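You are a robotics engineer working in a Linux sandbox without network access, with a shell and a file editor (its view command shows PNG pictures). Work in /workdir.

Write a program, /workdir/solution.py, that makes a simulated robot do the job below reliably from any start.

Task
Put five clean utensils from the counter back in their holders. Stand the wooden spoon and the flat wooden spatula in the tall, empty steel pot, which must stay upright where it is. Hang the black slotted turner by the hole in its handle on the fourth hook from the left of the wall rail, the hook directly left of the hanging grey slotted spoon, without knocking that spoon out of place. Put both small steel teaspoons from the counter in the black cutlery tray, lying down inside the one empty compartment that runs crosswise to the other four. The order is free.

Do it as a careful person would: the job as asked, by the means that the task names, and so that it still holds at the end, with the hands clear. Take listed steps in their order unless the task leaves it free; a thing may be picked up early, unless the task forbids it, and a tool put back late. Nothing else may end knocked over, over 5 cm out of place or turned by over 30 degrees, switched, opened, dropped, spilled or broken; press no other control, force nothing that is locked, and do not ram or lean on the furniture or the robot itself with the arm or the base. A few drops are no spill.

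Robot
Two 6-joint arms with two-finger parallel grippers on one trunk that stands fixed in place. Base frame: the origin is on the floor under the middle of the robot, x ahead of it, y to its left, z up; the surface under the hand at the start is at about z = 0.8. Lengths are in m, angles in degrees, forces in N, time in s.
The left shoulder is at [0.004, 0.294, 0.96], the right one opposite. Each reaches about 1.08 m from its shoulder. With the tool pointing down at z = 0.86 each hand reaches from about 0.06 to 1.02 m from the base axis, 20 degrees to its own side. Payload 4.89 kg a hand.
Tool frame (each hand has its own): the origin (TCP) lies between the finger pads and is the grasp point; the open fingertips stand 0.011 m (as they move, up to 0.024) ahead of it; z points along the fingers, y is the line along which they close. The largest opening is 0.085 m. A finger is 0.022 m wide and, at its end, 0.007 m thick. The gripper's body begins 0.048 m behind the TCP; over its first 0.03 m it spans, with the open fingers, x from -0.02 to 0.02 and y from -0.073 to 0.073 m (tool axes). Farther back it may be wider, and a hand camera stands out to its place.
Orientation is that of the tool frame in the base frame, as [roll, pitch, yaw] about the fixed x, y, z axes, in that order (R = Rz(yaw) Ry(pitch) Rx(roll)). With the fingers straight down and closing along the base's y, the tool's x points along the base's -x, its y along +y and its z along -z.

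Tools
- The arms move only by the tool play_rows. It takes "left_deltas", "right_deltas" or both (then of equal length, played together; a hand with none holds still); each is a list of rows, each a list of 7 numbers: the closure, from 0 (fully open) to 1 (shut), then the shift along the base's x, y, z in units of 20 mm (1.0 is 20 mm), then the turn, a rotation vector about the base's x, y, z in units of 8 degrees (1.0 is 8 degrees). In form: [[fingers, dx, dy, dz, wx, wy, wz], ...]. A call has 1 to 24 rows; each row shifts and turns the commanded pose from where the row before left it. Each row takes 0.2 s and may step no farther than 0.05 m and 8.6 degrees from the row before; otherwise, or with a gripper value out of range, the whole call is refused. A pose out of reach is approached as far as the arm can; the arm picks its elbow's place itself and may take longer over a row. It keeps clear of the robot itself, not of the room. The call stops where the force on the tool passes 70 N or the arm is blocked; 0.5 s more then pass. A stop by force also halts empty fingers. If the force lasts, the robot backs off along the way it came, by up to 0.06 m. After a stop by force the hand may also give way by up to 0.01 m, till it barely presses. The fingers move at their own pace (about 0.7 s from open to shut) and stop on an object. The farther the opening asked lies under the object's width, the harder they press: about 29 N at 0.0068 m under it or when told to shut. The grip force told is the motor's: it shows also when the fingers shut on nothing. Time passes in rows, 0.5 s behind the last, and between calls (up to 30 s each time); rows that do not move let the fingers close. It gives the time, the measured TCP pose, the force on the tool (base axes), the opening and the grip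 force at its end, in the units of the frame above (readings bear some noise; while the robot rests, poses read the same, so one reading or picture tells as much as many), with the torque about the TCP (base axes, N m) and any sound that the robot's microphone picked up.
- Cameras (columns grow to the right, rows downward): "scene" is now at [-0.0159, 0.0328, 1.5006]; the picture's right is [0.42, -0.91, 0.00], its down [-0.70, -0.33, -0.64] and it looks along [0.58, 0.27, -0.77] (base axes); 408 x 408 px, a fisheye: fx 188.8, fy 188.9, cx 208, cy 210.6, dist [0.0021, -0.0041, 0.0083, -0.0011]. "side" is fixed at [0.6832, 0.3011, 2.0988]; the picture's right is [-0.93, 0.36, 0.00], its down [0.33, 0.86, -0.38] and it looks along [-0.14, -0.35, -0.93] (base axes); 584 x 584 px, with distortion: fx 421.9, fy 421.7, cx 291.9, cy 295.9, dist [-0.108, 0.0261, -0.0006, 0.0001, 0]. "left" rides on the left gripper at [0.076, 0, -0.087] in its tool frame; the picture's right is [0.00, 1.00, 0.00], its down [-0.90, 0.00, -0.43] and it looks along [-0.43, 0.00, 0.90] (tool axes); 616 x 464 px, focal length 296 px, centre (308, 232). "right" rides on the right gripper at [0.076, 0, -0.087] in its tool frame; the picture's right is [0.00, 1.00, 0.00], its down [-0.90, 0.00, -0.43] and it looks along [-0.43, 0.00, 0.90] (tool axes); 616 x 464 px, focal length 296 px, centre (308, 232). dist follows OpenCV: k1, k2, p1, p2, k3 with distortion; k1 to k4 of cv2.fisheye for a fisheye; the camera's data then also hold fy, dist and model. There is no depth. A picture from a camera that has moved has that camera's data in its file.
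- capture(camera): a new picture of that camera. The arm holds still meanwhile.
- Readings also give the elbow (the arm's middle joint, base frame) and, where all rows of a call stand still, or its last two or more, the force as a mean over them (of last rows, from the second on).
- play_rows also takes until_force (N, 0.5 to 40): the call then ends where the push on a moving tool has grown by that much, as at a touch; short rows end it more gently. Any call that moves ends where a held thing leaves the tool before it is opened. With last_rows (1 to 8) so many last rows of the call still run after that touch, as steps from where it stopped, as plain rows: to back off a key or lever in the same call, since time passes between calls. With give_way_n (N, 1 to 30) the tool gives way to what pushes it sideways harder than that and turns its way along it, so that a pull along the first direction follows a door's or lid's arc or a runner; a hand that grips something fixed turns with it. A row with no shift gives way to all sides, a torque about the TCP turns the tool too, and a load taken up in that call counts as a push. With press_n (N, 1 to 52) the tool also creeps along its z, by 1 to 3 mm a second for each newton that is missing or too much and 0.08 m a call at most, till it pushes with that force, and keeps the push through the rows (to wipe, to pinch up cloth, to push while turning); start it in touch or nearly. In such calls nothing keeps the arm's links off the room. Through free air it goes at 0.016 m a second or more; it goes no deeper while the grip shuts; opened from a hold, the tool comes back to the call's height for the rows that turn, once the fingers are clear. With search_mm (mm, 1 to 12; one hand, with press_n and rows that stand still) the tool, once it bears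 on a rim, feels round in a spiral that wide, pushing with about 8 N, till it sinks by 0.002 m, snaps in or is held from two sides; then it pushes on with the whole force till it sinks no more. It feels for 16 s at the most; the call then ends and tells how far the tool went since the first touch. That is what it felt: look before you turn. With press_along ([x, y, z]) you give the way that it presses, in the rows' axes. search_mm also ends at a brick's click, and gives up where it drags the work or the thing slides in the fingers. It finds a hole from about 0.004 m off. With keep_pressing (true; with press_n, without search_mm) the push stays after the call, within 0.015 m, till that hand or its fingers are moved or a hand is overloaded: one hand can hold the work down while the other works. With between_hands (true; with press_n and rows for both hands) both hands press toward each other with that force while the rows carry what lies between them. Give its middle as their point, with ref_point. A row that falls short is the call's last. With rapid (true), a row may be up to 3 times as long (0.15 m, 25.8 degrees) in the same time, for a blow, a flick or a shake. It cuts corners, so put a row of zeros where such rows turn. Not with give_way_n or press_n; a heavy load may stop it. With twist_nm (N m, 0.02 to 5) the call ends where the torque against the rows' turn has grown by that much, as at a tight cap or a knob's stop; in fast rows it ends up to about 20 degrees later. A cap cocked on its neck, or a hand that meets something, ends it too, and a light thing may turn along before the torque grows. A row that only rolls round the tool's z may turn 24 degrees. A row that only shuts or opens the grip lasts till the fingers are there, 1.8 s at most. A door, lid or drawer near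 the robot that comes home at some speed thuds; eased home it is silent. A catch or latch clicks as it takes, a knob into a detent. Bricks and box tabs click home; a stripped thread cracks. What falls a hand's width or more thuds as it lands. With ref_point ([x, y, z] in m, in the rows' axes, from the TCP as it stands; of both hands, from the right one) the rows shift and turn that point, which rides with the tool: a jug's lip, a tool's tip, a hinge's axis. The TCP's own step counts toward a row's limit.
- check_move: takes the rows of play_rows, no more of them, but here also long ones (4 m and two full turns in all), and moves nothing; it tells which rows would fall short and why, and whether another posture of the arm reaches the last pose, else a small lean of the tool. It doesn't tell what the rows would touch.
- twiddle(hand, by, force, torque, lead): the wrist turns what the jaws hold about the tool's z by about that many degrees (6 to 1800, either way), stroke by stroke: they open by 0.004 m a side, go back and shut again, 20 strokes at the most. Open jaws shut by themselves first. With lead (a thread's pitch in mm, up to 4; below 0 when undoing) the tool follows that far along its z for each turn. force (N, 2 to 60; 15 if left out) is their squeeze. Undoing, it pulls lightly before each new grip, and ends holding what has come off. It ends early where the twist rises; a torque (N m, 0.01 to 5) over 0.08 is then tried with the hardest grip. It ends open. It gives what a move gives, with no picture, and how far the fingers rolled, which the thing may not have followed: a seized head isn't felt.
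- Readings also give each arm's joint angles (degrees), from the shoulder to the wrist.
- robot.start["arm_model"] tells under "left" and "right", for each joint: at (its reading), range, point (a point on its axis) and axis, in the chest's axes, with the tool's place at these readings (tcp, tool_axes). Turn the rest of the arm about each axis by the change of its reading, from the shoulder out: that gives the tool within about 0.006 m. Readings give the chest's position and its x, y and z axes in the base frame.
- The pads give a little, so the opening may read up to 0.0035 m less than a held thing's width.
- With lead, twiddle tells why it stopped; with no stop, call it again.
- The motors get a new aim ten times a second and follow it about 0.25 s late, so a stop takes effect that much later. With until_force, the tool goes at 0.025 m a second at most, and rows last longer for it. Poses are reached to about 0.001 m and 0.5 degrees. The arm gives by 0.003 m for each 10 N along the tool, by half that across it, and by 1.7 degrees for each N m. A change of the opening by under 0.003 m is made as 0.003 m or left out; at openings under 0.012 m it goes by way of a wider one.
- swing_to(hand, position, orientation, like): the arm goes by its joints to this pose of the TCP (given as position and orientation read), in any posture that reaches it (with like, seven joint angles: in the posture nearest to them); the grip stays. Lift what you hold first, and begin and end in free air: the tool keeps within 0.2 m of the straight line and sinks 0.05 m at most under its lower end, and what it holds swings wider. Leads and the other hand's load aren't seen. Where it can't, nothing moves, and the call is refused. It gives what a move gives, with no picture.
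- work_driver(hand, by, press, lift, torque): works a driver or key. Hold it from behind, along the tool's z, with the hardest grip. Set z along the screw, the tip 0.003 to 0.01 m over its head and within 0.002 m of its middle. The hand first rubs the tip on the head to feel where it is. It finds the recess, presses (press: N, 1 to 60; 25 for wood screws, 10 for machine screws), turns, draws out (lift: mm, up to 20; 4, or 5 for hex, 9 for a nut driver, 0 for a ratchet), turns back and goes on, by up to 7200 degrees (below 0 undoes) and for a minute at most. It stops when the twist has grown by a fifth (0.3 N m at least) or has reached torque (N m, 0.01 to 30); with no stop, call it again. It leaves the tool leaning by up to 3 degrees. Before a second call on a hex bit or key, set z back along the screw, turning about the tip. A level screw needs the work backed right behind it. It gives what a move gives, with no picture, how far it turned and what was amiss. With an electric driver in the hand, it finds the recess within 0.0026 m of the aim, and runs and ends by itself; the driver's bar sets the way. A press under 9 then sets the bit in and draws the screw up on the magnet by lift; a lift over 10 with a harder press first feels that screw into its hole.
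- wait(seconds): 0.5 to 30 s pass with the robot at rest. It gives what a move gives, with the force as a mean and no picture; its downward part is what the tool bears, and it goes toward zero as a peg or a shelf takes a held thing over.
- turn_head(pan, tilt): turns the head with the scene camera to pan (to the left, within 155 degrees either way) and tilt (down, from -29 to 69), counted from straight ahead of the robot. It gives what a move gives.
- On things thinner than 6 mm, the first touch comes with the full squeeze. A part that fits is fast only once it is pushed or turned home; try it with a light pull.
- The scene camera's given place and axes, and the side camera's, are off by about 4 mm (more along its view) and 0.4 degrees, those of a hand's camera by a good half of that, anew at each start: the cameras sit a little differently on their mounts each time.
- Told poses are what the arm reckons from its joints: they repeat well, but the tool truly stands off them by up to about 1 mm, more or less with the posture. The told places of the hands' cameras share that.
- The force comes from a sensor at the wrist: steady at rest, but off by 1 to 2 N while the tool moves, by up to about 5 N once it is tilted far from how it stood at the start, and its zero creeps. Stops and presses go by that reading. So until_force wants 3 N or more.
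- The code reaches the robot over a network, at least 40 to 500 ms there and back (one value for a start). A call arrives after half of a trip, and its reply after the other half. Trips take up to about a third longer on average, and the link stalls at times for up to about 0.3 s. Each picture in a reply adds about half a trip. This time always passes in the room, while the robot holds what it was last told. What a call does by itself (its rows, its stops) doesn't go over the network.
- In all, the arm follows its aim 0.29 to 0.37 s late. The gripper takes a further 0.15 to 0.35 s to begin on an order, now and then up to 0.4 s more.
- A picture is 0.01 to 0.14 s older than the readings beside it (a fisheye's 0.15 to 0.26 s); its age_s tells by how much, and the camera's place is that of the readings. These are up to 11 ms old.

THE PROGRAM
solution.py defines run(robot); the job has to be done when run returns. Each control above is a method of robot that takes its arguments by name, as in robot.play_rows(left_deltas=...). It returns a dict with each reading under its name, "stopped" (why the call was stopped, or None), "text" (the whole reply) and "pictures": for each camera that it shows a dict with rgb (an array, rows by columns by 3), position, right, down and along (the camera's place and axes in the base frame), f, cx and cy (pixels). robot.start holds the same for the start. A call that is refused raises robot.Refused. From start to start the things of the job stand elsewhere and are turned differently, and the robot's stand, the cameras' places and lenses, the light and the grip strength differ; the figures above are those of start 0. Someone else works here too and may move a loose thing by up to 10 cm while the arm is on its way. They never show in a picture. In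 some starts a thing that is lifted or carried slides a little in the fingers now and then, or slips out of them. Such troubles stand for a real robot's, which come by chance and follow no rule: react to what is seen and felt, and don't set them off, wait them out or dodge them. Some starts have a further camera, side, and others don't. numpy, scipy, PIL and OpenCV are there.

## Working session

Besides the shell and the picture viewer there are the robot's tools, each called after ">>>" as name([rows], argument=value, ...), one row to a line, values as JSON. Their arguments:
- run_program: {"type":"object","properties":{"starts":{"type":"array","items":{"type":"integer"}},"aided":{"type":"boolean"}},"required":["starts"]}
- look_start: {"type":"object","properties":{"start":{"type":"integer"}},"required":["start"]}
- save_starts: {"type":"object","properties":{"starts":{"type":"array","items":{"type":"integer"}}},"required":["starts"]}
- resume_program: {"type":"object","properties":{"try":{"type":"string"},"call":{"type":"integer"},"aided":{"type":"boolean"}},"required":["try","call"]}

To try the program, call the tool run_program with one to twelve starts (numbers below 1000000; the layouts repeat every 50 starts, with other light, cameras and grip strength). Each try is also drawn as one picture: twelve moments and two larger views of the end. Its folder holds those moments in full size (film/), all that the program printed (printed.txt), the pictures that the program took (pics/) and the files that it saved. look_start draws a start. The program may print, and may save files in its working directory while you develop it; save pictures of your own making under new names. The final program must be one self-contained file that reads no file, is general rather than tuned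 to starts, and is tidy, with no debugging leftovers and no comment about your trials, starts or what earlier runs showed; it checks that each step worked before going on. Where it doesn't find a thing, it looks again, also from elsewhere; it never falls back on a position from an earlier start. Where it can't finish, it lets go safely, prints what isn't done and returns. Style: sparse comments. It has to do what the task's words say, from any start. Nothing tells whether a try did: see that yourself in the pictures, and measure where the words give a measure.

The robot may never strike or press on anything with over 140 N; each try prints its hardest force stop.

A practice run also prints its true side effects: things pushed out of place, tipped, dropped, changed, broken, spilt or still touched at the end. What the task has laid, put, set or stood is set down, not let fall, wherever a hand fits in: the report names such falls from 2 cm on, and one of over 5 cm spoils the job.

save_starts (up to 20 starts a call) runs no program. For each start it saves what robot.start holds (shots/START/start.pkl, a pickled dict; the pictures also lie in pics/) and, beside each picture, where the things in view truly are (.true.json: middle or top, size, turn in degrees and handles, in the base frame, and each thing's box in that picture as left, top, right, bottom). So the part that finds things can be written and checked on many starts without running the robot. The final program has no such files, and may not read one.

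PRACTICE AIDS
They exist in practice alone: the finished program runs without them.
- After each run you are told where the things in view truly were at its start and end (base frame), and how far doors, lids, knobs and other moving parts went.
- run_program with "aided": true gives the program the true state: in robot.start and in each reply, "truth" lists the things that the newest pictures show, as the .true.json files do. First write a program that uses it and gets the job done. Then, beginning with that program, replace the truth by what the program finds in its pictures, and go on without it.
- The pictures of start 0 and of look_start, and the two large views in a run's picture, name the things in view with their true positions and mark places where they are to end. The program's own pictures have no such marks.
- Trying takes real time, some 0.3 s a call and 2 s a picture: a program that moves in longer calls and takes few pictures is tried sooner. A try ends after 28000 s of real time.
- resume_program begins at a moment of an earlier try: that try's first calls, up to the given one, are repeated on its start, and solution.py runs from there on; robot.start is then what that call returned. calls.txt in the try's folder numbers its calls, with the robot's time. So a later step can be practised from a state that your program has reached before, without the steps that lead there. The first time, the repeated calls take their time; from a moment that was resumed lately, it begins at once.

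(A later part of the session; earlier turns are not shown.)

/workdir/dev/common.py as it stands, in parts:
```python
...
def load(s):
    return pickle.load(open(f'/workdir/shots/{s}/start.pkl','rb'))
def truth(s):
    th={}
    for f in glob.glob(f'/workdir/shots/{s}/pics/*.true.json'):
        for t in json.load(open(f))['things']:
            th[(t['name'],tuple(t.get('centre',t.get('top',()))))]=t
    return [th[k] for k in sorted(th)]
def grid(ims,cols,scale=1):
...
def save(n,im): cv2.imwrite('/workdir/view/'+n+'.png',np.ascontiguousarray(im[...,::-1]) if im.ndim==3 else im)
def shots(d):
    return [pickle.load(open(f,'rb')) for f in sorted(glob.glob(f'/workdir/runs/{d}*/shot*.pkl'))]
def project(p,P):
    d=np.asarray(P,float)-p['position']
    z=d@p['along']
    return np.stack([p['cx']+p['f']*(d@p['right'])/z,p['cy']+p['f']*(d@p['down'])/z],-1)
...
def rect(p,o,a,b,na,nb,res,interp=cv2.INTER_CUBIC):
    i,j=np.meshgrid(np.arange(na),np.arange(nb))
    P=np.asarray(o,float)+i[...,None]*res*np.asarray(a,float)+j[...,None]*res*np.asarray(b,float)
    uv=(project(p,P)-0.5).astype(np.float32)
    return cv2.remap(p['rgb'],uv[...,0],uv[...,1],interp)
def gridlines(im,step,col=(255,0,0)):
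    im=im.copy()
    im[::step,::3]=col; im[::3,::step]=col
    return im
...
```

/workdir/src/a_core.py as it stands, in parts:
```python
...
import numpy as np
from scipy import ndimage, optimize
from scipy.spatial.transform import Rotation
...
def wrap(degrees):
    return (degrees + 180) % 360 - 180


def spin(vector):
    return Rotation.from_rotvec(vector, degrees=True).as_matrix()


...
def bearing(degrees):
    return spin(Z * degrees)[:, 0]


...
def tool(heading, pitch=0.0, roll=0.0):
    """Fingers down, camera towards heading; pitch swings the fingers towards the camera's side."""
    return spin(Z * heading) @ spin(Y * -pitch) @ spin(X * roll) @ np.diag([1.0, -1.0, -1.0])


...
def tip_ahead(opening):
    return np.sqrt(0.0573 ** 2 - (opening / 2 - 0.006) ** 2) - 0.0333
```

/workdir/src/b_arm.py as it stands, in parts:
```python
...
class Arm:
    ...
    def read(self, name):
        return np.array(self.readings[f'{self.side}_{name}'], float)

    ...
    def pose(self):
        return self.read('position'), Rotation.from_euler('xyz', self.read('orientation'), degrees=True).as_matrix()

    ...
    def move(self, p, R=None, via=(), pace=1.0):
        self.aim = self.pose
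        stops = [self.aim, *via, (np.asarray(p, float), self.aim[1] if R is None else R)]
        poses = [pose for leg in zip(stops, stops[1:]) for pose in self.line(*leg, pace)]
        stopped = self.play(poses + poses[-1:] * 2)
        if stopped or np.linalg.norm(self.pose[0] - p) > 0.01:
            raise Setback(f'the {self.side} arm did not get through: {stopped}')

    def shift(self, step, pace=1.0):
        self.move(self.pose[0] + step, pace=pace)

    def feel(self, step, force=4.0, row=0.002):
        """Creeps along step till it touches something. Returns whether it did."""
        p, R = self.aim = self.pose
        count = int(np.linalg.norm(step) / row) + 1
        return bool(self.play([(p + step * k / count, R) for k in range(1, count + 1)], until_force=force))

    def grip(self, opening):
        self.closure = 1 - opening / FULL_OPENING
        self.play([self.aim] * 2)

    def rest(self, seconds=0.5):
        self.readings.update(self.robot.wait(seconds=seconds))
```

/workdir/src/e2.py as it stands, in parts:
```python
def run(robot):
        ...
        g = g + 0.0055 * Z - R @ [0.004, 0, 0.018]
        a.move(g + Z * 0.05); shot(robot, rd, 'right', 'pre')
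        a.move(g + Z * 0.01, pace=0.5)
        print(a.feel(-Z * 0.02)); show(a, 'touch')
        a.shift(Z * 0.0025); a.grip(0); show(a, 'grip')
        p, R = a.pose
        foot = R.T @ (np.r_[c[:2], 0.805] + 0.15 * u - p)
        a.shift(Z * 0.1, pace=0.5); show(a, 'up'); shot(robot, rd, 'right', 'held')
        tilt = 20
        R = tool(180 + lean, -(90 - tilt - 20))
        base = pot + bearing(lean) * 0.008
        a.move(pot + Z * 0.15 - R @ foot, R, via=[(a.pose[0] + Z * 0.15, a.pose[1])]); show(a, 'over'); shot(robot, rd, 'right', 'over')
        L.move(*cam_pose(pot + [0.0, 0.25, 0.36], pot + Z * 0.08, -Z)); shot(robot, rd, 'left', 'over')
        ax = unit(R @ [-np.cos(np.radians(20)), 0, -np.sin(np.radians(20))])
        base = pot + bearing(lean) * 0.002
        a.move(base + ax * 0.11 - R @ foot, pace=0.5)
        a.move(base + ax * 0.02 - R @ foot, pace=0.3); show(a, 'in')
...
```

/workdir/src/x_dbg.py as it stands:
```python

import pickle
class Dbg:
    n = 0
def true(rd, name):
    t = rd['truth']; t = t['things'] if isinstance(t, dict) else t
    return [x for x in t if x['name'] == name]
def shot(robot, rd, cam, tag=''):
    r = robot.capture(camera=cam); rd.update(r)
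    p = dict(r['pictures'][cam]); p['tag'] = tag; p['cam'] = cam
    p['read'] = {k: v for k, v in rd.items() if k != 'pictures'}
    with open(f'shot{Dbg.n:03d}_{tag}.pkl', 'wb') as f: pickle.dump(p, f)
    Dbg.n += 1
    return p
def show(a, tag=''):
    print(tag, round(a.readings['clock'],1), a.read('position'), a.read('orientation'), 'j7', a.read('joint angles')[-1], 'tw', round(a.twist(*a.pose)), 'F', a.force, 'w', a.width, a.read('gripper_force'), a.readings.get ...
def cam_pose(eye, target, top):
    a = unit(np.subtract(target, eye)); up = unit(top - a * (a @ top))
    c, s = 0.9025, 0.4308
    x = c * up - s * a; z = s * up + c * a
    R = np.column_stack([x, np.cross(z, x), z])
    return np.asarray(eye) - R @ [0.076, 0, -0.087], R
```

View /workdir/view/a.png

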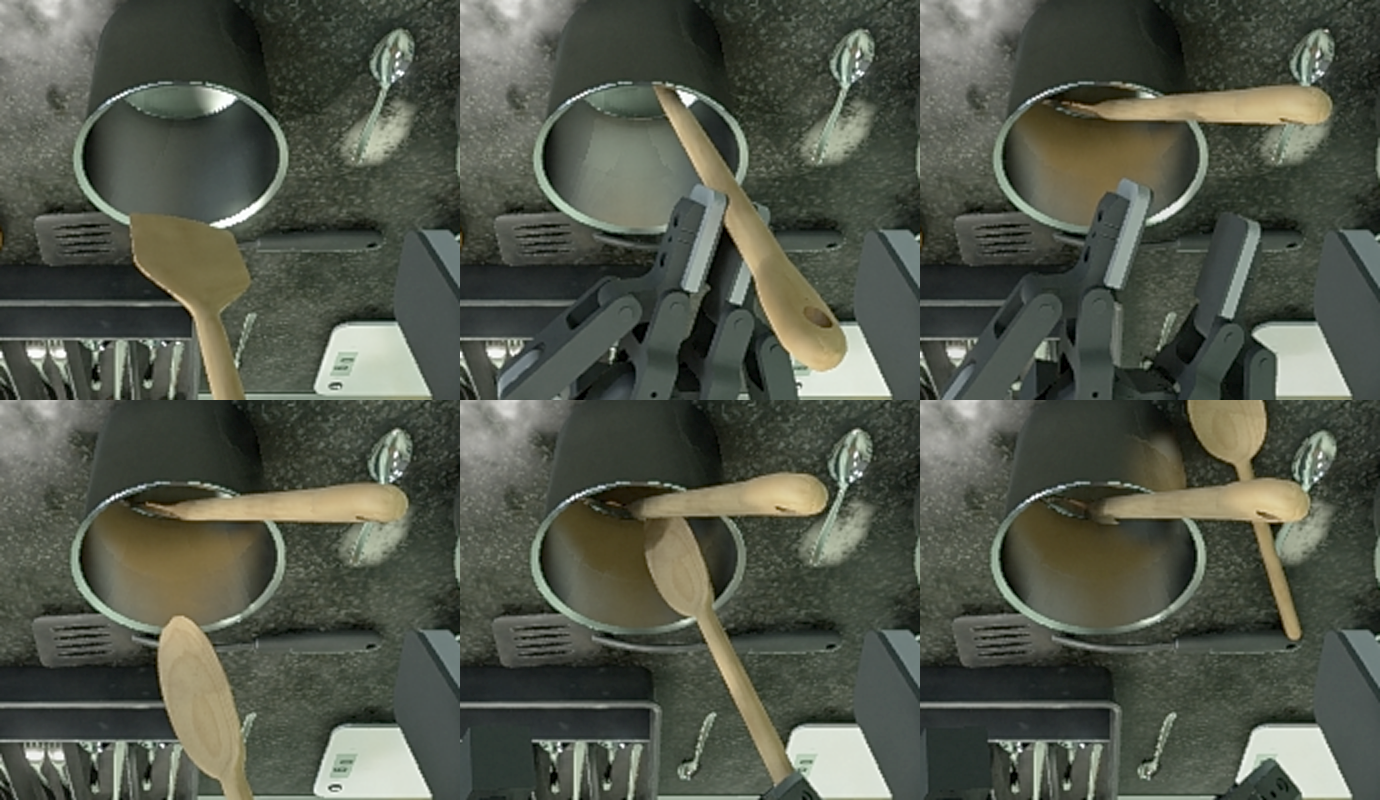

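```bash
cd /workdir/dev; python - <<'E'
from common import *
S=shots('010_start0')
ims=[]
for i,n in ((0,'wooden spatula'),(9,'wooden spoon')):
    p=S[i]; t=[x for x in truth(0) if x['name']==n][0]
    y=np.radians(t['yaw']); u=np.array([np.cos(y),np.sin(y),0]); v=np.array([-u[1],u[0],0])
    o=np.array(t['centre']); o[2]=0.805
    ims.append(gridlines(rect(p,o-0.16*u+0.04*v,u,-v,1280,320,0.00025),40))
save('a',grid(ims,1))
E
cd /workdir/src; python - <<'E'
s=open('e2.py').read()
i=s.index("        tilt = 20")
s=s[:i]+'''        tilt = 11 if lean > 0 else -11
        R = tool(180 + 30, -(90 - tilt - 20))
        out = bearing(30) * np.sign(tilt)
        base = pot + out * 0.027
        R0 = tool(180 + 30, -(90 - 20))
        a.move(base + Z * 0.15 - R0 @ foot, R0, via=[(a.pose[0] + Z * 0.15, a.pose[1])]); show(a, 'over')
        L.move(*cam_pose(pot + [-0.12, 0.2, 0.36], pot + Z * 0.08, -Z))
        a.move(base + Z * 0.07 - R0 @ foot, pace=0.5)
        a.move(base + Z * 0.01 - R @ foot, R, pace=0.3); show(a, 'in')
        print(a.feel(-Z * 0.02, 3)); show(a, 'down'); shot(robot, rd, 'left', 'down')
        a.grip(0.016); a.grip(0.02); a.grip(0.04); shot(robot, rd, 'left', 'open')
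        a.shift(-R[:, 2] * 0.1, pace=0.5); shot(robot, rd, 'left', 'after'); print([(x['centre'],x['tilt'],x['yaw']) for x in true(rd, t['name'])])
        a.rest(25); shot(robot, rd, 'left', 'later'); print([(x['centre'],x['tilt'],x['yaw']) for x in true(rd, t['name'])])
        L.move([0.45, 0.45, 1.25], tool(180))
'''
open('e3.py','w').write(s)
E
cat a_core.py b_arm.py x_dbg.py e3.py > ../solution.py
```

```text
(no output)
```

View /workdir/view/a.png

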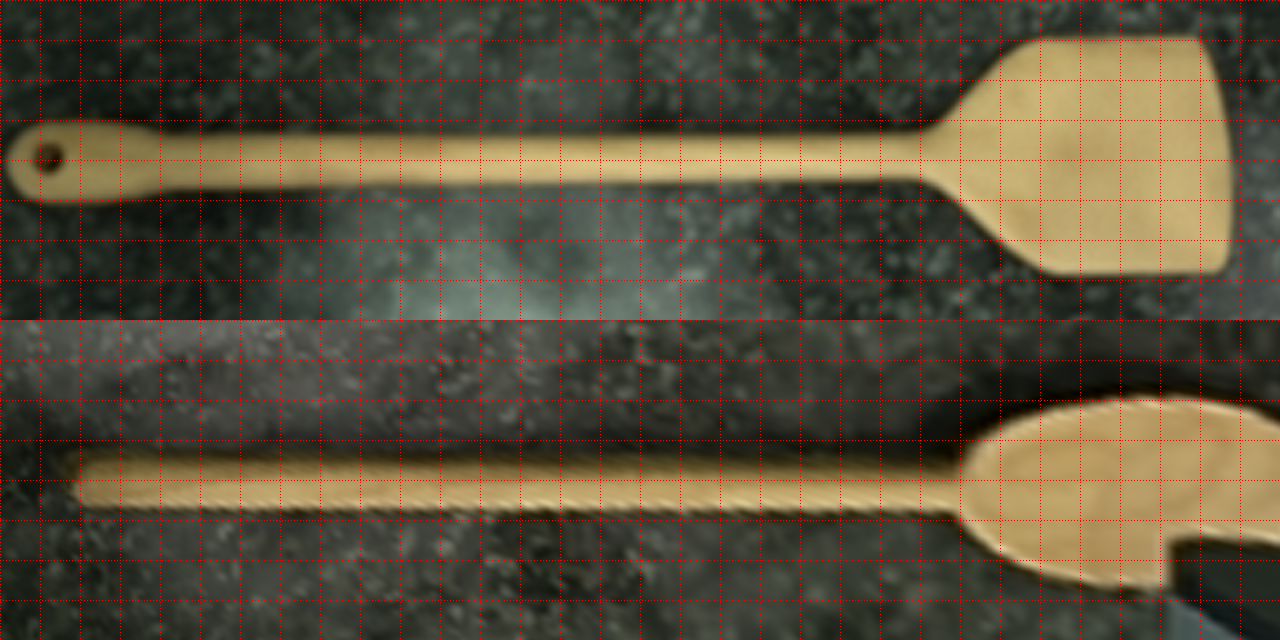

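>>> run_program(starts=[0], aided=true)

```text
start 0: the program ran to its end; ended at 132 s after 51 calls; force stops 0; side effects: none; picture: runs/011_start0/film.png
truly, at the start (base frame, m): wooden spoon middle [0.32, 0.12, 0.808], turned -90.0 degrees; oil pot top [0.511, 0.197, 0.804], turned -5.0 degrees; wooden spatula middle [0.24, 0.12, 0.806], turned -90.0 degrees; turner middle [0.54, -0.01, 0.81], turned -180.0 degrees; fourth utensil rail hook top [0.887, -0.057, 1.405], turned -90.0 degrees; teaspoon middle [0.663, 0.157, 0.807], turned 89.0 degrees; cutlery tray top [0.39, -0.092, 0.804], turned 0.0 degrees; teaspoon middle [0.584, -0.215, 0.807], turned -100.0 degrees; slotted spoon middle [0.888, -0.15, 1.247], turned 173.0 degrees
truly, at the end (base frame, m): wooden spoon middle [0.536, 0.228, 0.921], turned -142.0 degrees; oil pot top [0.509, 0.196, 0.804], turned -5.0 degrees; wooden spatula middle [0.553, 0.226, 0.918], turned -144.0 degrees; turner middle [0.54, -0.01, 0.81], turned -180.0 degrees; fourth utensil rail hook top [0.887, -0.057, 1.405], turned -90.0 degrees; teaspoon middle [0.663, 0.157, 0.807], turned 89.0 degrees; cutlery tray top [0.39, -0.092, 0.804], turned 0.0 degrees; teaspoon middle [0.584, -0.215, 0.807], turned -100.0 degrees; slotted spoon middle [0.888, -0.15, 1.247], turned 173.0 degrees; steel pot for used oil middle [0.509, 0.196, 0.858], turned -5.0 degrees; pan support middle [0.632, 0.511, 0.912], turned -94.0 degrees; spoon middle [0.412, -0.233, 0.813], turned 84.0 degrees; soup spoon middle [0.479, -0.233, 0.813], turned 84.0 degrees; cutlery tray middle [0.39, -0.23, 0.825], turned 0.0 degrees; right burner knob middle [0.511, 0.557, 0.858], turned to -0.0 degrees (shut 0.0, open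 170.0); fork middle [0.343, -0.263, 0.815], turned 91.0 degrees
truly, parts that move: right burner knob turns from 0 (shut) to 170 (open) degrees: -0 at the start, -0 to -0 on the way, -0 at the end; top right unit drawer slides from 0 (shut) to 595 (open) mm: 0 at the start, 0 to 0 on the way, 0 at the end
True
touch 13.5 [0.2404 0.1949 0.8252] [-179.9  -19.9  -89.8] j7 -24.0 tw 25 F [-0.1 -0.4  0.7] w 0.0405 0.1 stopped in row 6 (right hand): the force on the tool changed by as much as was asked; the commanded pose now lies on the row's line, as far along as the tool got
grip 16.3 [0.2406 0.1951 0.8274] [-179.9  -19.9  -89.8] j7 -24.0 tw 25 F [ 0.7 -0.8 -0.3] w 0.0123 28.8 
up 18.3 [0.2404 0.1951 0.9274] [-179.9  -19.8  -89.8] j7 -24.0 tw 25 F [-0.3 -0.4 -0.8] w 0.0123 28.7 
over 23.9 [0.5156 0.1988 1.1797] [ 179.3   69.6 -150.4] j7 7.0 tw -20 F [ 0.6  1.9 -3.3] w 0.0123 28.7 
in 30.9 [0.5543 0.2199 1.0391] [-180.    59.3 -150.2] j7 9.1 tw -18 F [-0.1  2.7 -2.6] w 0.0123 29.1 
True
down 33.3 [0.5541 0.2195 1.0277] [-180.    59.3 -150.2] j7 9.1 tw -18 F [-0.7  2.  -2.2] w 0.0123 29.0 stopped in row 9 (right hand): the force on the tool changed by as much as was asked; the commanded pose now lies on the row's line, as far along as the tool got
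[([0.552, 0.223, 0.914], 48, -147.0)]
[([0.552, 0.223, 0.914], 48, -147.0)]
True
touch 78.2 [0.3205 0.1949 0.8254] [179.8 -20.1 -89.9] j7 -29.4 tw 30 F [-0.2 -0.2  1.4] w 0.04 0.1 stopped in row 5 (right hand): the force on the tool changed by as much as was asked; the commanded pose now lies on the row's line, as far along as the tool got
grip 80.9 [0.3206 0.1947 0.8274] [179.8 -20.1 -89.9] j7 -29.4 tw 30 F [-0.6 -0.2 -0.8] w 0.0123 28.7 
up 82.9 [0.3204 0.1952 0.9278] [179.7 -20.  -89.9] j7 -29.4 tw 30 F [-0.3 -0.1 -1. ] w 0.0123 29.0 
over 88.4 [0.4678 0.1717 1.1785] [-178.9   69.9 -149.1] j7 7.4 tw -22 F [ 0.4  2.5 -2.9] w 0.0123 28.4 
in 95.5 [0.4316 0.1504 1.0301] [ 177.6   81.4 -152.2] j7 4.1 tw -25 F [ 1.   3.3 -2.9] w 0.0121 28.5 
True
down 96.6 [0.4316 0.1504 1.03  ] [ 177.6   81.3 -152.2] j7 4.1 tw -25 F [ 0.3  2.8 -3.2] w 0.0121 28.8 stopped in row 3 (right hand): the force on the tool changed by as much as was asked; the commanded pose now lies on the row's line, as far along as the tool got
[([0.536, 0.228, 0.921], 52, -142.0)]
[([0.536, 0.228, 0.921], 52, -142.0)]
```

```bash
cd /workdir/dev; python - <<'E'
from common import *
S=shots('011_start0')
ims=[]
for i,p in enumerate(S):
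    if p['cam']!='left' or p['tag']=='later': continue
    im=cv2.resize(p['rgb'][150:400,200:460],None,fx=1.6,fy=1.6,interpolation=cv2.INTER_CUBIC)
    im=(255*(im/255.)**0.7).astype(np.uint8); ims.append(im)
    t=p['read']['truth']; t=t['things'] if isinstance(t,dict) else t
    print(i,p['tag'],[(x['name'],x['centre'],x['tilt'],x['yaw'],x['foot_top_z']) for x in t if 'wood' in x['name']])
save('a',grid(ims,3))
E
```

```text
3 down [('wooden spoon', [0.32, 0.12, 0.808], 0, -90.0, [0.8, 0.816]), ('wooden spatula', [0.56, 0.223, 0.95], 79, -152.0, [0.803, 1.097])]
4 open [('wooden spoon', [0.32, 0.12, 0.808], 0, -90.0, [0.8, 0.816]), ('wooden spatula', [0.552, 0.223, 0.914], 48, -147.0, [0.797, 1.031])]
5 after [('wooden spoon', [0.32, 0.12, 0.808], 0, -90.0, [0.8, 0.816]), ('wooden spatula', [0.552, 0.223, 0.914], 48, -147.0, [0.797, 1.031])]
10 down [('wooden spoon', [0.458, 0.167, 0.96], 100, 32.0, [0.811, 1.109]), ('wooden spatula', [0.555, 0.226, 0.92], 52, -146.0, [0.797, 1.042])]
11 open [('wooden spoon', [0.536, 0.228, 0.921], 52, -142.0, [0.798, 1.044]), ('wooden spatula', [0.553, 0.226, 0.918], 51, -144.0, [0.796, 1.04])]
12 after [('wooden spoon', [0.536, 0.228, 0.921], 52, -142.0, [0.798, 1.044]), ('wooden spatula', [0.553, 0.226, 0.918], 51, -144.0, [0.796, 1.04])]
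```

View /workdir/view/a.png

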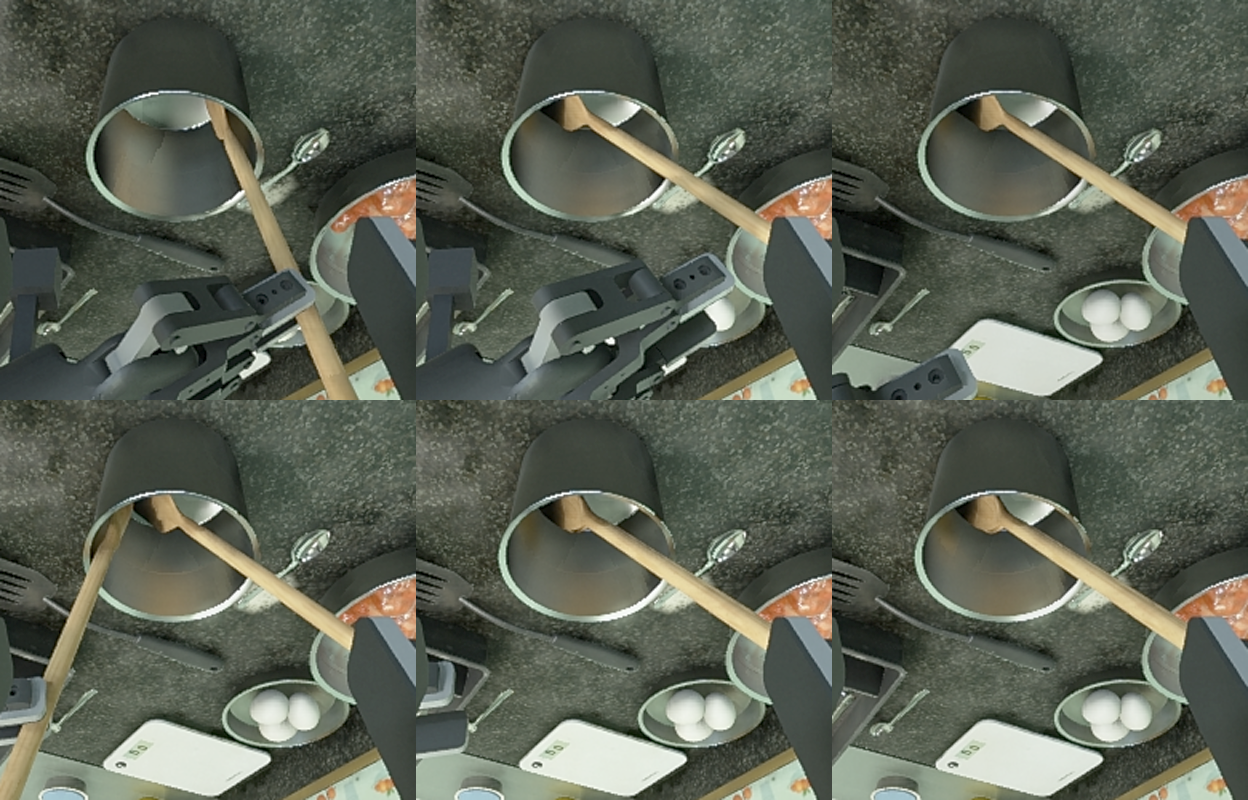

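```bash
cd /workdir
cd src; cat > c_view.py <<'E'

# ---------------------------------------------------------------- seeing

class Shape:
    """An outline: points with tangents in the thing's own frame, sorted into parts that must all show."""

    def __init__(self, strokes, channel='grey', step=0.002):
        points, tangents, parts = [], [], []
        for part, stroke in enumerate(strokes):
            stroke = np.asarray(stroke, float)
            run = np.r_[0, np.cumsum(np.linalg.norm(np.diff(stroke, axis=0), axis=1))]
            at = np.linspace(0, run[-1], max(int(run[-1] / step), 3) + 1)
            knots = np.column_stack([np.interp(at, run, column) for column in stroke.T])
            chords = np.diff(knots, axis=0)
            points.append(knots[:-1] + chords / 2)
            tangents.append(chords / np.linalg.norm(chords, axis=1, keepdims=True))
            parts += [part] * len(chords)
        self.points, self.tangents, self.parts = np.vstack(points), np.vstack(tangents), np.array(parts)
        self.channel = channel


def mirrored(*strokes):
    """Both sides of an outline given as (x, half width, height) in mm."""
    return [np.array(stroke) * [0.001, side * 0.001, 0.001] for stroke in strokes for side in (1, -1)]


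def oval(centre, length, width, height, start=0, end=180):
    t = np.radians(np.linspace(start, end, 40))
    return np.column_stack([centre + length * np.cos(t), width * np.sin(t), np.full(40, height)])


TEASPOON = Shape(mirrored([(-69.5, 0, 4), (-68, 3, 4), (-64, 4.2, 4), (-40, 3.7, 6), (-15, 3, 8), (5, 2, 9), (18, 2, 8)],
                          oval(46, 24, 14.7, 9, end=165)))
SPOON = Shape(mirrored([(-150, 0, 6), (-148, 5, 6), (-143, 7, 6), (63, 5.8, 6)], oval(107, 43, 24.5, 10, end=165)), 'wood')
SPATULA = Shape(mirrored([(-149, 0, 5), (-146, 7, 5), (-137, 9.7, 5), (-125, 9, 5), (-112, 6.8, 5), (73, 5.7, 5)],
                         [(75, 6, 5), (103, 28.5, 4), (143, 28.5, 3), (148, 0, 3)]), 'wood')
TURNER = Shape(mirrored([(-168, 0, 8), (-166, 6, 8), (-162, 10, 8), (-155, 12.2, 8), (-135, 12.7, 9), (-110, 12.3, 10),
                         (-80, 10.5, 11), (-44, 8, 13)],
                        [(-42, 4, 13), (0, 4, 17), (48, 4, 10)],
                        [(60, 22, 7), (85, 36, 4), (150, 40, 2), (161, 32, 2), (163, 0, 2)],
                        [(88, 6.6, 4), (143, 6.6, 2)], [(88, 20, 4), (143, 20, 2)]))


class View:
    def __init__(self, picture, opening):
        self.origin = np.array(picture['position'], float)
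        self.axes = np.array([picture[key] for key in ('right', 'down', 'along')], float)
        self.f = picture['f']
        self.centre = np.array([picture['cx'], picture['cy']]) - 0.5
        rgb = picture['rgb'].astype(np.float32)
        light = np.log(rgb + 12)
        self.images = {'grey': np.log(rgb.mean(2) + 12), 'wood': 1.5 * np.clip(light[..., 0] - light[..., 2], 0, 1)}
        self.clear = self.past_fingers(rgb.shape[:2], opening)
        self.fields = {}

    def past_fingers(self, size, opening):
        """1 where the camera sees past its own gripper."""
        clear = np.ones(size, np.float32)
        half, tip = opening / 2, tip_ahead(opening)
        slabs = [[(0.013, half - 0.003, half + 0.010, tip + 0.003), (0.013, half - 0.003, half + 0.017, tip - 0.04)],
                 [(0.02, half - 0.003, half + 0.03, tip - 0.04), (0.022, 0.0, 0.076, -0.07)]]
        for slab in slabs:
            for side in (1, -1):
                corners = np.array([(s * x, side * y, z) for x, *ys, z in slab for y in ys for s in (1, -1)])
                seen = (corners - [0.076, 0, -0.087]) @ np.array([[0, 1, 0], [-0.9025, 0, -0.4308], [-0.4308, 0, 0.9025]]).T
                pixels = self.centre + self.f * seen[:, :2] / seen[:, 2:]
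                cv2.fillConvexPoly(clear, cv2.convexHull(pixels.astype(np.int32)), 0)
        clear[-20:] = 0
        return clear

    def project(self, points):
        seen = (points - self.origin) @ self.axes.T
        return self.centre + self.f * seen[..., :2] / np.maximum(seen[..., 2:], 1e-3)

    def sample(self, image, pixels):
        grid = np.clip(pixels, -9, 9999).astype(np.float32).reshape(-1, pixels.shape[-2], 2)
        return cv2.remap(image, grid, None, cv2.INTER_LINEAR).reshape(pixels.shape[:-1] + image.shape[2:])

    def field(self, channel, blur):
        if (channel, blur) not in self.fields:
            self.fields[channel, blur] = edge_field(self.images[channel], blur) * self.clear[..., None]
        return self.fields[channel, blur]

    def agreement(self, shape, poses, blur):
        """How well each outline point lies along an edge, for poses (x, y, z, yaw); and whether it is in sight."""
        poses = np.atleast_2d(poses)
        turns = Rotation.from_euler('z', poses[:, 3], degrees=True).as_matrix().transpose(0, 2, 1)
        points = shape.points @ turns + poses[:, None, :3]
        pixels = self.project(points)
        along = self.project(points + 0.0005 * shape.tangents @ turns) - pixels
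        angle = 2 * np.arctan2(along[..., 1], along[..., 0])
        edges = self.sample(self.field(shape.channel, blur), pixels)
        return edges[..., 0] * np.cos(angle) + edges[..., 1] * np.sin(angle), self.sample(self.clear, pixels)

    def score(self, shape, pose):
        """Mean agreement of what is in sight, held down by the weakest part; and the share in sight."""
        agree, seen = (v[0] for v in self.agreement(shape, pose, 1.0))
        count = np.bincount(shape.parts, seen)
        parts = (np.bincount(shape.parts, agree) / np.maximum(count, 1))[count > 0.4 * np.bincount(shape.parts)]
        mean = agree.sum() / max(seen.sum(), 1)
        return (2 * mean + min(parts, default=0)) / 3, seen.mean()

    def refine(self, shape, pose, rise=0.006):
        """The best fitting pose nearby. It may move along the line of sight, as the camera's place is a little off."""
        start = pose = np.array(pose, float)
        sight = self.origin - pose[:3]
        pixel = np.linalg.norm(sight) / self.f
        reach = np.linalg.norm(shape.points[:, :2], axis=1).max()
        moves = np.array([[1, 0, 0, 0], [0, 1, 0, 0], [*sight / reach, 0], [0, 0, 0, np.degrees(1 / reach)]])
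        steps = np.stack(np.meshgrid(*[(0, -1, 1)] * 4), -1).reshape(-1, 4) @ moves * pixel
        for blur, size in ((2.0, 2), (2.0, 1), (1.0, 1), (1.0, 0.4)):
            for _ in range(8):
                trials = pose + size * steps
                trials = trials[abs(trials[:, 2] - start[2]) <= rise]
                best = self.agreement(shape, trials, blur)[0].sum(1).argmax()
                if best == 0:
                    break
                pose = trials[best]
        return pose

    def search(self, shape, area, level, yaws=None, cell=0.002, count=6):
        """Likely poses of the shape with its origin in area (x0, x1, y0, y1), as (score, pose), best first."""
        reach = np.linalg.norm(shape.points[:, :2], axis=1).max()
        pad = int(reach / cell) + 2
        xs, ys = (np.arange(area[i] - pad * cell, area[i + 1] + pad * cell, cell) for i in (0, 2))
        height = level + shape.points[:, 2].mean()
        pixels = self.project(np.stack([*np.meshgrid(xs, ys), np.full((len(ys), len(xs)), height)], -1))
        fine = cell * self.f / abs(self.origin[2] - height)
        flat = self.sample(cv2.GaussianBlur(self.images[shape.channel], (0, 0), 0.35 * fine), pixels)
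        field = edge_field(flat, 0.8) * cv2.erode(self.sample(self.clear, pixels), np.ones((5, 5)))[..., None]
        size = [cv2.getOptimalDFTSize(n) for n in flat.shape]
        spectrum = fft.fft2(field[..., 0] + 1j * field[..., 1], size)
        yaws = np.arange(*(yaws or (0, 360)), np.degrees(1.3 * cell / reach))
        best = np.full((len(ys) - 2 * pad, len(xs) - 2 * pad), -1.0)
        best_yaw = np.zeros_like(best)
        for yaw in yaws:
            turn = spin(Z * yaw).T
            spots = np.rint((shape.points @ turn)[:, 1::-1] / cell).astype(int)
            tangents = shape.tangents @ turn
            stencil = np.zeros(size, np.complex64)
            np.add.at(stencil, tuple(spots.T), np.exp(2j * np.arctan2(tangents[:, 1], tangents[:, 0])))
            match = fft.ifft2(spectrum * fft.fft2(stencil).conj()).real[pad:len(ys) - pad, pad:len(xs) - pad]
            best_yaw[match > best] = yaw
            best = np.maximum(best, match)
        peaks = np.argwhere(best == ndimage.maximum_filter(best, int(0.02 / cell)))
        found = []
        for row, column in peaks[np.argsort(-best[tuple(peaks.T)])[:count]]:
            pose = self.refine(shape, (xs[column + pad], ys[row + pad], level, best_yaw[row, column]))
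            score, share = self.score(shape, pose)
            found.append((score * min(1.0, share / 0.7), pose))
        return sorted(found, key=lambda item: -item[0])


def edge_field(image, blur):
    """Per pixel the doubled angle of the edge there, as a vector that is the longer the clearer the edge."""
    smooth = cv2.GaussianBlur(image, (0, 0), blur)
    gx, gy = (cv2.Sobel(smooth, cv2.CV_32F, *order, scale=blur / 8) for order in ((1, 0), (0, 1)))
    strength = np.hypot(gx, gy) + 1e-6
    return np.dstack([gy * gy - gx * gx, -2 * gx * gy]) / (strength * (strength + 0.03))[..., None]

E
sed -i 's/from scipy import ndimage, optimize/from scipy import fft, ndimage, optimize/' a_core.py
cat > ../dev/lib.py <<'E'
import sys, os, glob, pickle, time
sys.path.insert(0,'/workdir/dev')
import common
from common import truth, grid, save, load
for f in sorted(glob.glob('/workdir/src/[a-d]_*.py')): exec(compile(open(f).read(),f,'exec'))
def shots(d): return [pickle.load(open(f,'rb')) for f in sorted(glob.glob(f'/workdir/runs/{d}/shot*.pkl'))]
def view(p): return View(p,p['read'][p['cam']+'_gripper_width'])
def draw(im,v,shape,pose,col=(255,0,0)):
    P=shape.points@spin(Z*pose[3]).T+pose[:3]
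    for u in np.rint(v.project(P)).astype(int):
        if 0<=u[0]<im.shape[1] and 0<=u[1]<im.shape[0]: im[u[1],u[0]]=col
STARTS=[0,1,3,4,5,7,11,15,16,20,33,38]
E
cat > ../dev/v1.py <<'E'
from lib import *
names={'teaspoon':TEASPOON,'turner':TURNER,'wooden spoon':SPOON,'wooden spatula':SPATULA}
for s in STARTS:
    S=shots(f'008_start{s}')[:4]; T=truth(s); V=[view(p) for p in S]
    tray=[t for t in T if t['name']=='cutlery tray'][0]['top']
    t0=time.time(); out=[]
    for n in sys.argv[1].split(','):
        sh=names[n]; ts=[t for t in T if t['name']==n]
        best=[[0]*4 for t in ts]; err=[None]*len(ts); false=(0,None)
        for k,v in enumerate(V):
            c=v.origin
            for sc,p in v.search(sh,(max(c[0]-0.2,0.2),min(c[0]+0.35,0.8),c[1]-0.28,c[1]+0.28),0.8,cell=0.0015 if n=='teaspoon' else 0.0025,count=10):
                if abs(p[0]-tray[0])<0.145 and abs(p[1]-tray[1]+0.138)<0.18: continue
                for i,t in enumerate(ts):
                    d=p[:2]-t['centre'][:2]
                    if np.linalg.norm(d)<0.015 and abs(wrap(p[3]-t['yaw']))<8:
                        if sc>max(best[i]): err[i]=np.round([*d*1000,(p[2]-.8)*1000,wrap(p[3]-t['yaw'])]).astype(int).tolist()
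                        best[i][k]=max(best[i][k],round(float(sc),2)); break
                else:
                    if sc>false[0]: false=(round(float(sc),2),k,np.round(p,2).tolist())
        print(s,n,best,err,'false',false,round(time.time()-t0))
E
cd ../dev; python v1.py teaspoon
```

```text
0 teaspoon [[0, 0.76, 0, 0.71], [0, 0, 0.6, 0]] [[2, 1, 4, 3], [5, 2, 4, -1]] false (0.47, 2, [0.75, 0.23, 0.8, 237.37]) 3Traceback (most recent call last):
  File "/workdir/dev/v1.py", line 5, in <module>
    tray=[t for t in T if t['name']=='cutlery tray'][0]['top']
         ~~~~~~~~~~~~~~~~~~~~~~~~~~~~~~~~~~~~~~~~~~~~~~^^^^^^^
KeyError: 'top'
```

```bash
cd /workdir/dev; cat >> lib.py <<'E'
def goal(T,name): return np.array([t for t in T if t['name']==name and 'top' in t][0]['top'])
E
sed -i "s/tray=\[t for t in T if t\['name'\]=='cutlery tray'\]\[0\]\['top'\]/tray=goal(T,'cutlery tray')/" v1.py; python v1.py teaspoon; python v1.py "turner,wooden spoon,wooden spatula"
```

```text
0 teaspoon [[0, 0.76, 0, 0.71], [0, 0, 0.6, 0]] [[2, 1, 4, 3], [5, 2, 4, -1]] false (0.47, 2, [0.75, 0.23, 0.8, 237.37]) 3
1 teaspoon [[0.68, 0, 0.66, 0], [0, 0, 0, 0.71]] [[4, 0, -4, 1], [4, -1, 0, 1]] false (0.53, 2, [0.59, -0.09, 0.8, 93.75]) 2
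3 teaspoon [[0.64, 0, 0.67, 0.75], [0, 0, 0, 0.55]] [[6, -1, -4, -1], [5, 0, -4, -2]] false (0.58, 3, [0.52, -0.1, 0.8, 354.17]) 3
4 teaspoon [[0.55, 0, 0.6, 0], [0, 0.73, 0, 0.54]] [[2, -2, 0, 0], [4, 0, -5, -2]] false (0.52, 2, [0.57, 0.35, 0.8, 109.23]) 3
5 teaspoon [[0.58, 0, 0.58, 0.65], [0, 0, 0, 0.63]] [[2, 7, -4, 0], [0, 1, -4, 0]] false (0.5, 2, [0.59, 0.45, 0.8, 151.71]) 3
7 teaspoon [[0, 0.65, 0, 0.54], [0, 0, 0.65, 0]] [[4, 0, -5, -1], [2, -2, -4, 1]] false (0.5, 0, [0.24, 0.16, 0.8, 263.54]) 3
11 teaspoon [[0, 0, 0, 0.61], [0, 0, 0.66, 0]] [[1, 1, 4, -1], [0, 2, -4, 0]] false (0.63, 2, [0.41, 0.16, 0.8, 263.87]) 3
15 teaspoon [[0.65, 0, 0.67, 0], [0, 0, 0.71, 0.76]] [[-3, -3, -4, -1], [4, -1, -4, 1]] false (0.51, 2, [0.77, 0.15, 0.8, 152.72]) 3
16 teaspoon [[0.8, 0, 0.56, 0], [0, 0, 0, 0.7]] [[3, -1, -4, 2], [4, -2, 0, -1]] false (0.59, 2, [0.75, 0.16, 0.8, 245.87]) 3
20 teaspoon [[0.72, 0, 0.65, 0], [0, 0, 0.7, 0.74]] [[5, -4, -4, 2], [2, 1, 4, 1]] false (0.52, 2, [0.74, 0.22, 0.8, 83.95]) 3
33 teaspoon [[0.66, 0, 0.53, 0], [0, 0.57, 0, 0.54]] [[3, 2, -4, -1], [0, 0, 4, -2]] false (0.55, 2, [0.69, 0.11, 0.8, 250.75]) 4
38 teaspoon [[0.54, 0, 0, 0.59], [0, 0, 0, 0.56]] [[-2, 1, 0, -1], [0, 0, -4, -3]] false (0.7, 2, [0.72, 0.39, 0.8, 356.66]) 4
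0 turner [[0, 0, 0.57, 0.48]] [[2, 2, 6, -1]] false (0.42, 2, [0.77, 0.45, 0.8, 173.46]) 4
0 wooden spoon [[0.63, 0, 0, 0]] [[5, 0, 6, 1]] false (0.49, 0, [0.25, 0.12, 0.81, 270.43]) 7
0 wooden spatula [[0.77, 0.61, 0, 0]] [[5, 0, 6, 0]] false (0.51, 0, [0.33, 0.13, 0.79, 270.43]) 10
1 turner [[0.52, 0, 0.53, 0.44]] [[0, -3, -4, 0]] false (0.42, 3, [0.59, -0.14, 0.79, 272.17]) 4
1 wooden spoon [[0.47, 0, 0, 0]] [[3, -3, 3, 0]] false (0.49, 0, [0.29, 0.17, 0.8, 271.32]) 6
1 wooden spatula [[0.69, 0, 0, 0]] [[2, -2, 6, 0]] false (0.42, 0, [0.39, 0.27, 0.8, 271.56]) 10
3 turner [[0, 0.56, 0.54, 0.55]] [[7, 0, -5, -1]] false (0.3, 1, [0.46, -0.1, 0.79, 2.56]) 4
3 wooden spoon [[0.55, 0.49, 0, 0]] [[2, -2, 6, 1]] false (0.49, 0, [0.29, 0.07, 0.81, 269.85]) 6
3 wooden spatula [[0.6, 0.63, 0, 0]] [[5, -7, 5, 0]] false (0.49, 0, [0.37, 0.14, 0.79, 267.47]) 9
4 turner [[0.5, 0, 0.55, 0]] [[-2, -1, 2, -1]] false (0.31, 0, [0.32, 0.12, 0.79, 272.54]) 3
4 wooden spoon [[0.63, 0, 0, 0]] [[3, -1, 6, 1]] false (0.48, 0, [0.24, 0.11, 0.81, 269.3]) 6
4 wooden spatula [[0.78, 0, 0, 0]] [[3, -1, 6, 0]] false (0.47, 0, [0.32, 0.12, 0.81, 269.74]) 9
5 turner [[0.5, 0.59, 0.6, 0.45]] [[-5, 1, 6, 0]] false (0.39, 3, [0.55, -0.24, 0.8, 272.07]) 3
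5 wooden spoon [[0.68, 0.48, 0, 0]] [[-1, -1, 6, 1]] false (0.48, 0, [0.24, 0.06, 0.81, 270.76]) 6
5 wooden spatula [[0.75, 0.53, 0, 0]] [[-1, -2, 4, 0]] false (0.55, 0, [0.32, 0.08, 0.8, 270.08]) 9
7 turner [[0.54, 0, 0.53, 0.42]] [[2, -5, -5, -1]] false (0.35, 3, [0.54, -0.14, 0.8, 263.38]) 4
7 wooden spoon [[0.6, 0, 0, 0]] [[2, -3, 6, 1]] false (0.48, 0, [0.24, 0.17, 0.8, 269.66]) 6
7 wooden spatula [[0.74, 0, 0, 0]] [[1, -2, 6, 0]] false (0.49, 0, [0.32, 0.18, 0.79, 270.43]) 9
11 turner [[0.35, 0, 0.53, 0.48]] [[-2, 2, -6, 0]] false (0.29, 3, [0.6, -0.19, 0.8, 268.43]) 4
11 wooden spoon [[0.57, 0, 0.74, 0]] [[1, 5, -2, 1]] false (0.51, 0, [0.29, 0.12, 0.81, 270.43]) 6
11 wooden spatula [[0.67, 0, 0, 0]] [[0, 5, 6, 1]] false (0.52, 2, [0.41, 0.22, 0.79, 258.47]) 8
15 turner [[0.56, 0, 0.51, 0.46]] [[-2, -1, 1, 0]] false (0.32, 1, [0.38, 0.01, 0.79, 3.13]) 3
15 wooden spoon [[0.64, 0, 0, 0]] [[-4, 2, 4, 0]] false (0.49, 0, [0.24, 0.17, 0.8, 270.76]) 6
15 wooden spatula [[0.73, 0, 0, 0]] [[-3, -3, 6, 0]] false (0.53, 0, [0.32, 0.18, 0.79, 270.66]) 8
16 turner [[0.38, 0, 0.54, 0.51]] [[-1, -3, -4, 0]] false (0.29, 1, [0.38, -0.04, 0.79, 3.63]) 3
16 wooden spoon [[0.48, 0, 0, 0]] [[2, -1, 6, 0]] false (0.49, 0, [0.29, 0.11, 0.81, 270.43]) 5
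16 wooden spatula [[0.68, 0, 0, 0]] [[1, -3, 4, 0]] false (0.44, 0, [0.38, 0.16, 0.8, 266.32]) 7
20 turner [[0.42, 0, 0.59, 0.5]] [[-4, -1, 5, 0]] false (0.39, 2, [0.76, 0.44, 0.8, 172.82]) 3
20 wooden spoon [[0.57, 0, 0, 0]] [[2, -3, 6, 0]] false (0.46, 0, [0.24, 0.21, 0.81, 80.04]) 6
20 wooden spatula [[0.64, 0, 0, 0]] [[2, -4, 6, -1]] false (0.52, 0, [0.35, 0.23, 0.8, 276.92]) 9
33 turner [[0.39, 0.59, 0.54, 0.51]] [[2, 2, -2, 0]] false (0.35, 1, [0.41, -0.1, 0.8, 2.75]) 5
33 wooden spoon [[0.58, 0.56, 0, 0]] [[1, 6, 2, -1]] false (0.49, 0, [0.24, 0.07, 0.81, 270.19]) 8
33 wooden spatula [[0.73, 0.56, 0, 0]] [[1, -1, 0, 0]] false (0.52, 0, [0.32, 0.08, 0.79, 270.43]) 11
38 turner [[0, 0.56, 0.54, 0.53]] [[1, 2, -3, -1]] false (0.32, 3, [0.59, -0.24, 0.8, 269.04]) 4
38 wooden spoon [[0.6, 0.52, 0, 0]] [[1, 1, 4, 1]] false (0.51, 0, [0.29, 0.07, 0.81, 270.42]) 8
38 wooden spatula [[0.67, 0.56, 0, 0]] [[1, -2, 4, 0]] false (0.49, 0, [0.37, 0.07, 0.8, 270.66]) 11
```

```bash
cd /workdir/dev; cat > v2.py <<'E'
from lib import *
ims=[];ims2=[]
for s in STARTS:
    S=shots(f'008_start{s}')[:4]; T=truth(s)
    for t in T:
        u=bearing(t['yaw']); w=np.array([-u[1],u[0],0])
        if t['name']=='teaspoon':
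            c=np.array(t['centre'])
            for p in (S[0],S[2]) if c[1]>-0.08 else (S[1],S[3]):
                ims.append(common.rect(p,c-0.09*u+0.03*w,u,-w,200,66,0.0009))
        if t['name']=='turner':
            c=np.array(t['centre'])
            for p in S[2:4]: ims2.append(common.rect(p,c-0.18*u+0.05*w,u,-w,300,83,0.0012))
save('a',np.vstack([grid(ims,6),(255*(grid(ims2,4)/255.)**0.7).astype(np.uint8)]))
E
python v2.py
```

```text
Traceback (most recent call last):
  File "/workdir/dev/v2.py", line 6, in <module>
    u=bearing(t['yaw']); w=np.array([-u[1],u[0],0])
              ~^^^^^^^
KeyError: 'yaw'
```

View /workdir/view/a.png

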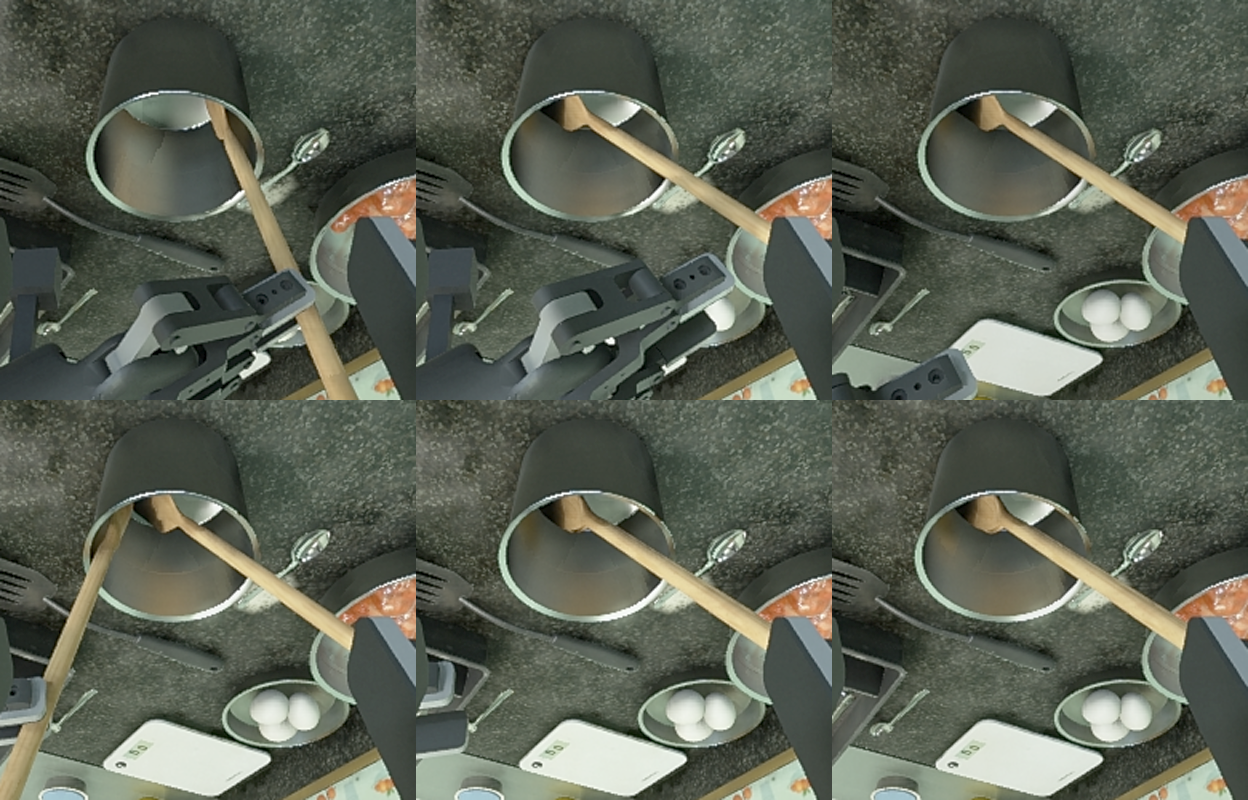

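```bash
cd /workdir/dev; sed -i "s/bearing(t\['yaw'\])/bearing(t.get('yaw',0))/" v2.py; python v2.py && echo ok
```

```text
ok
```

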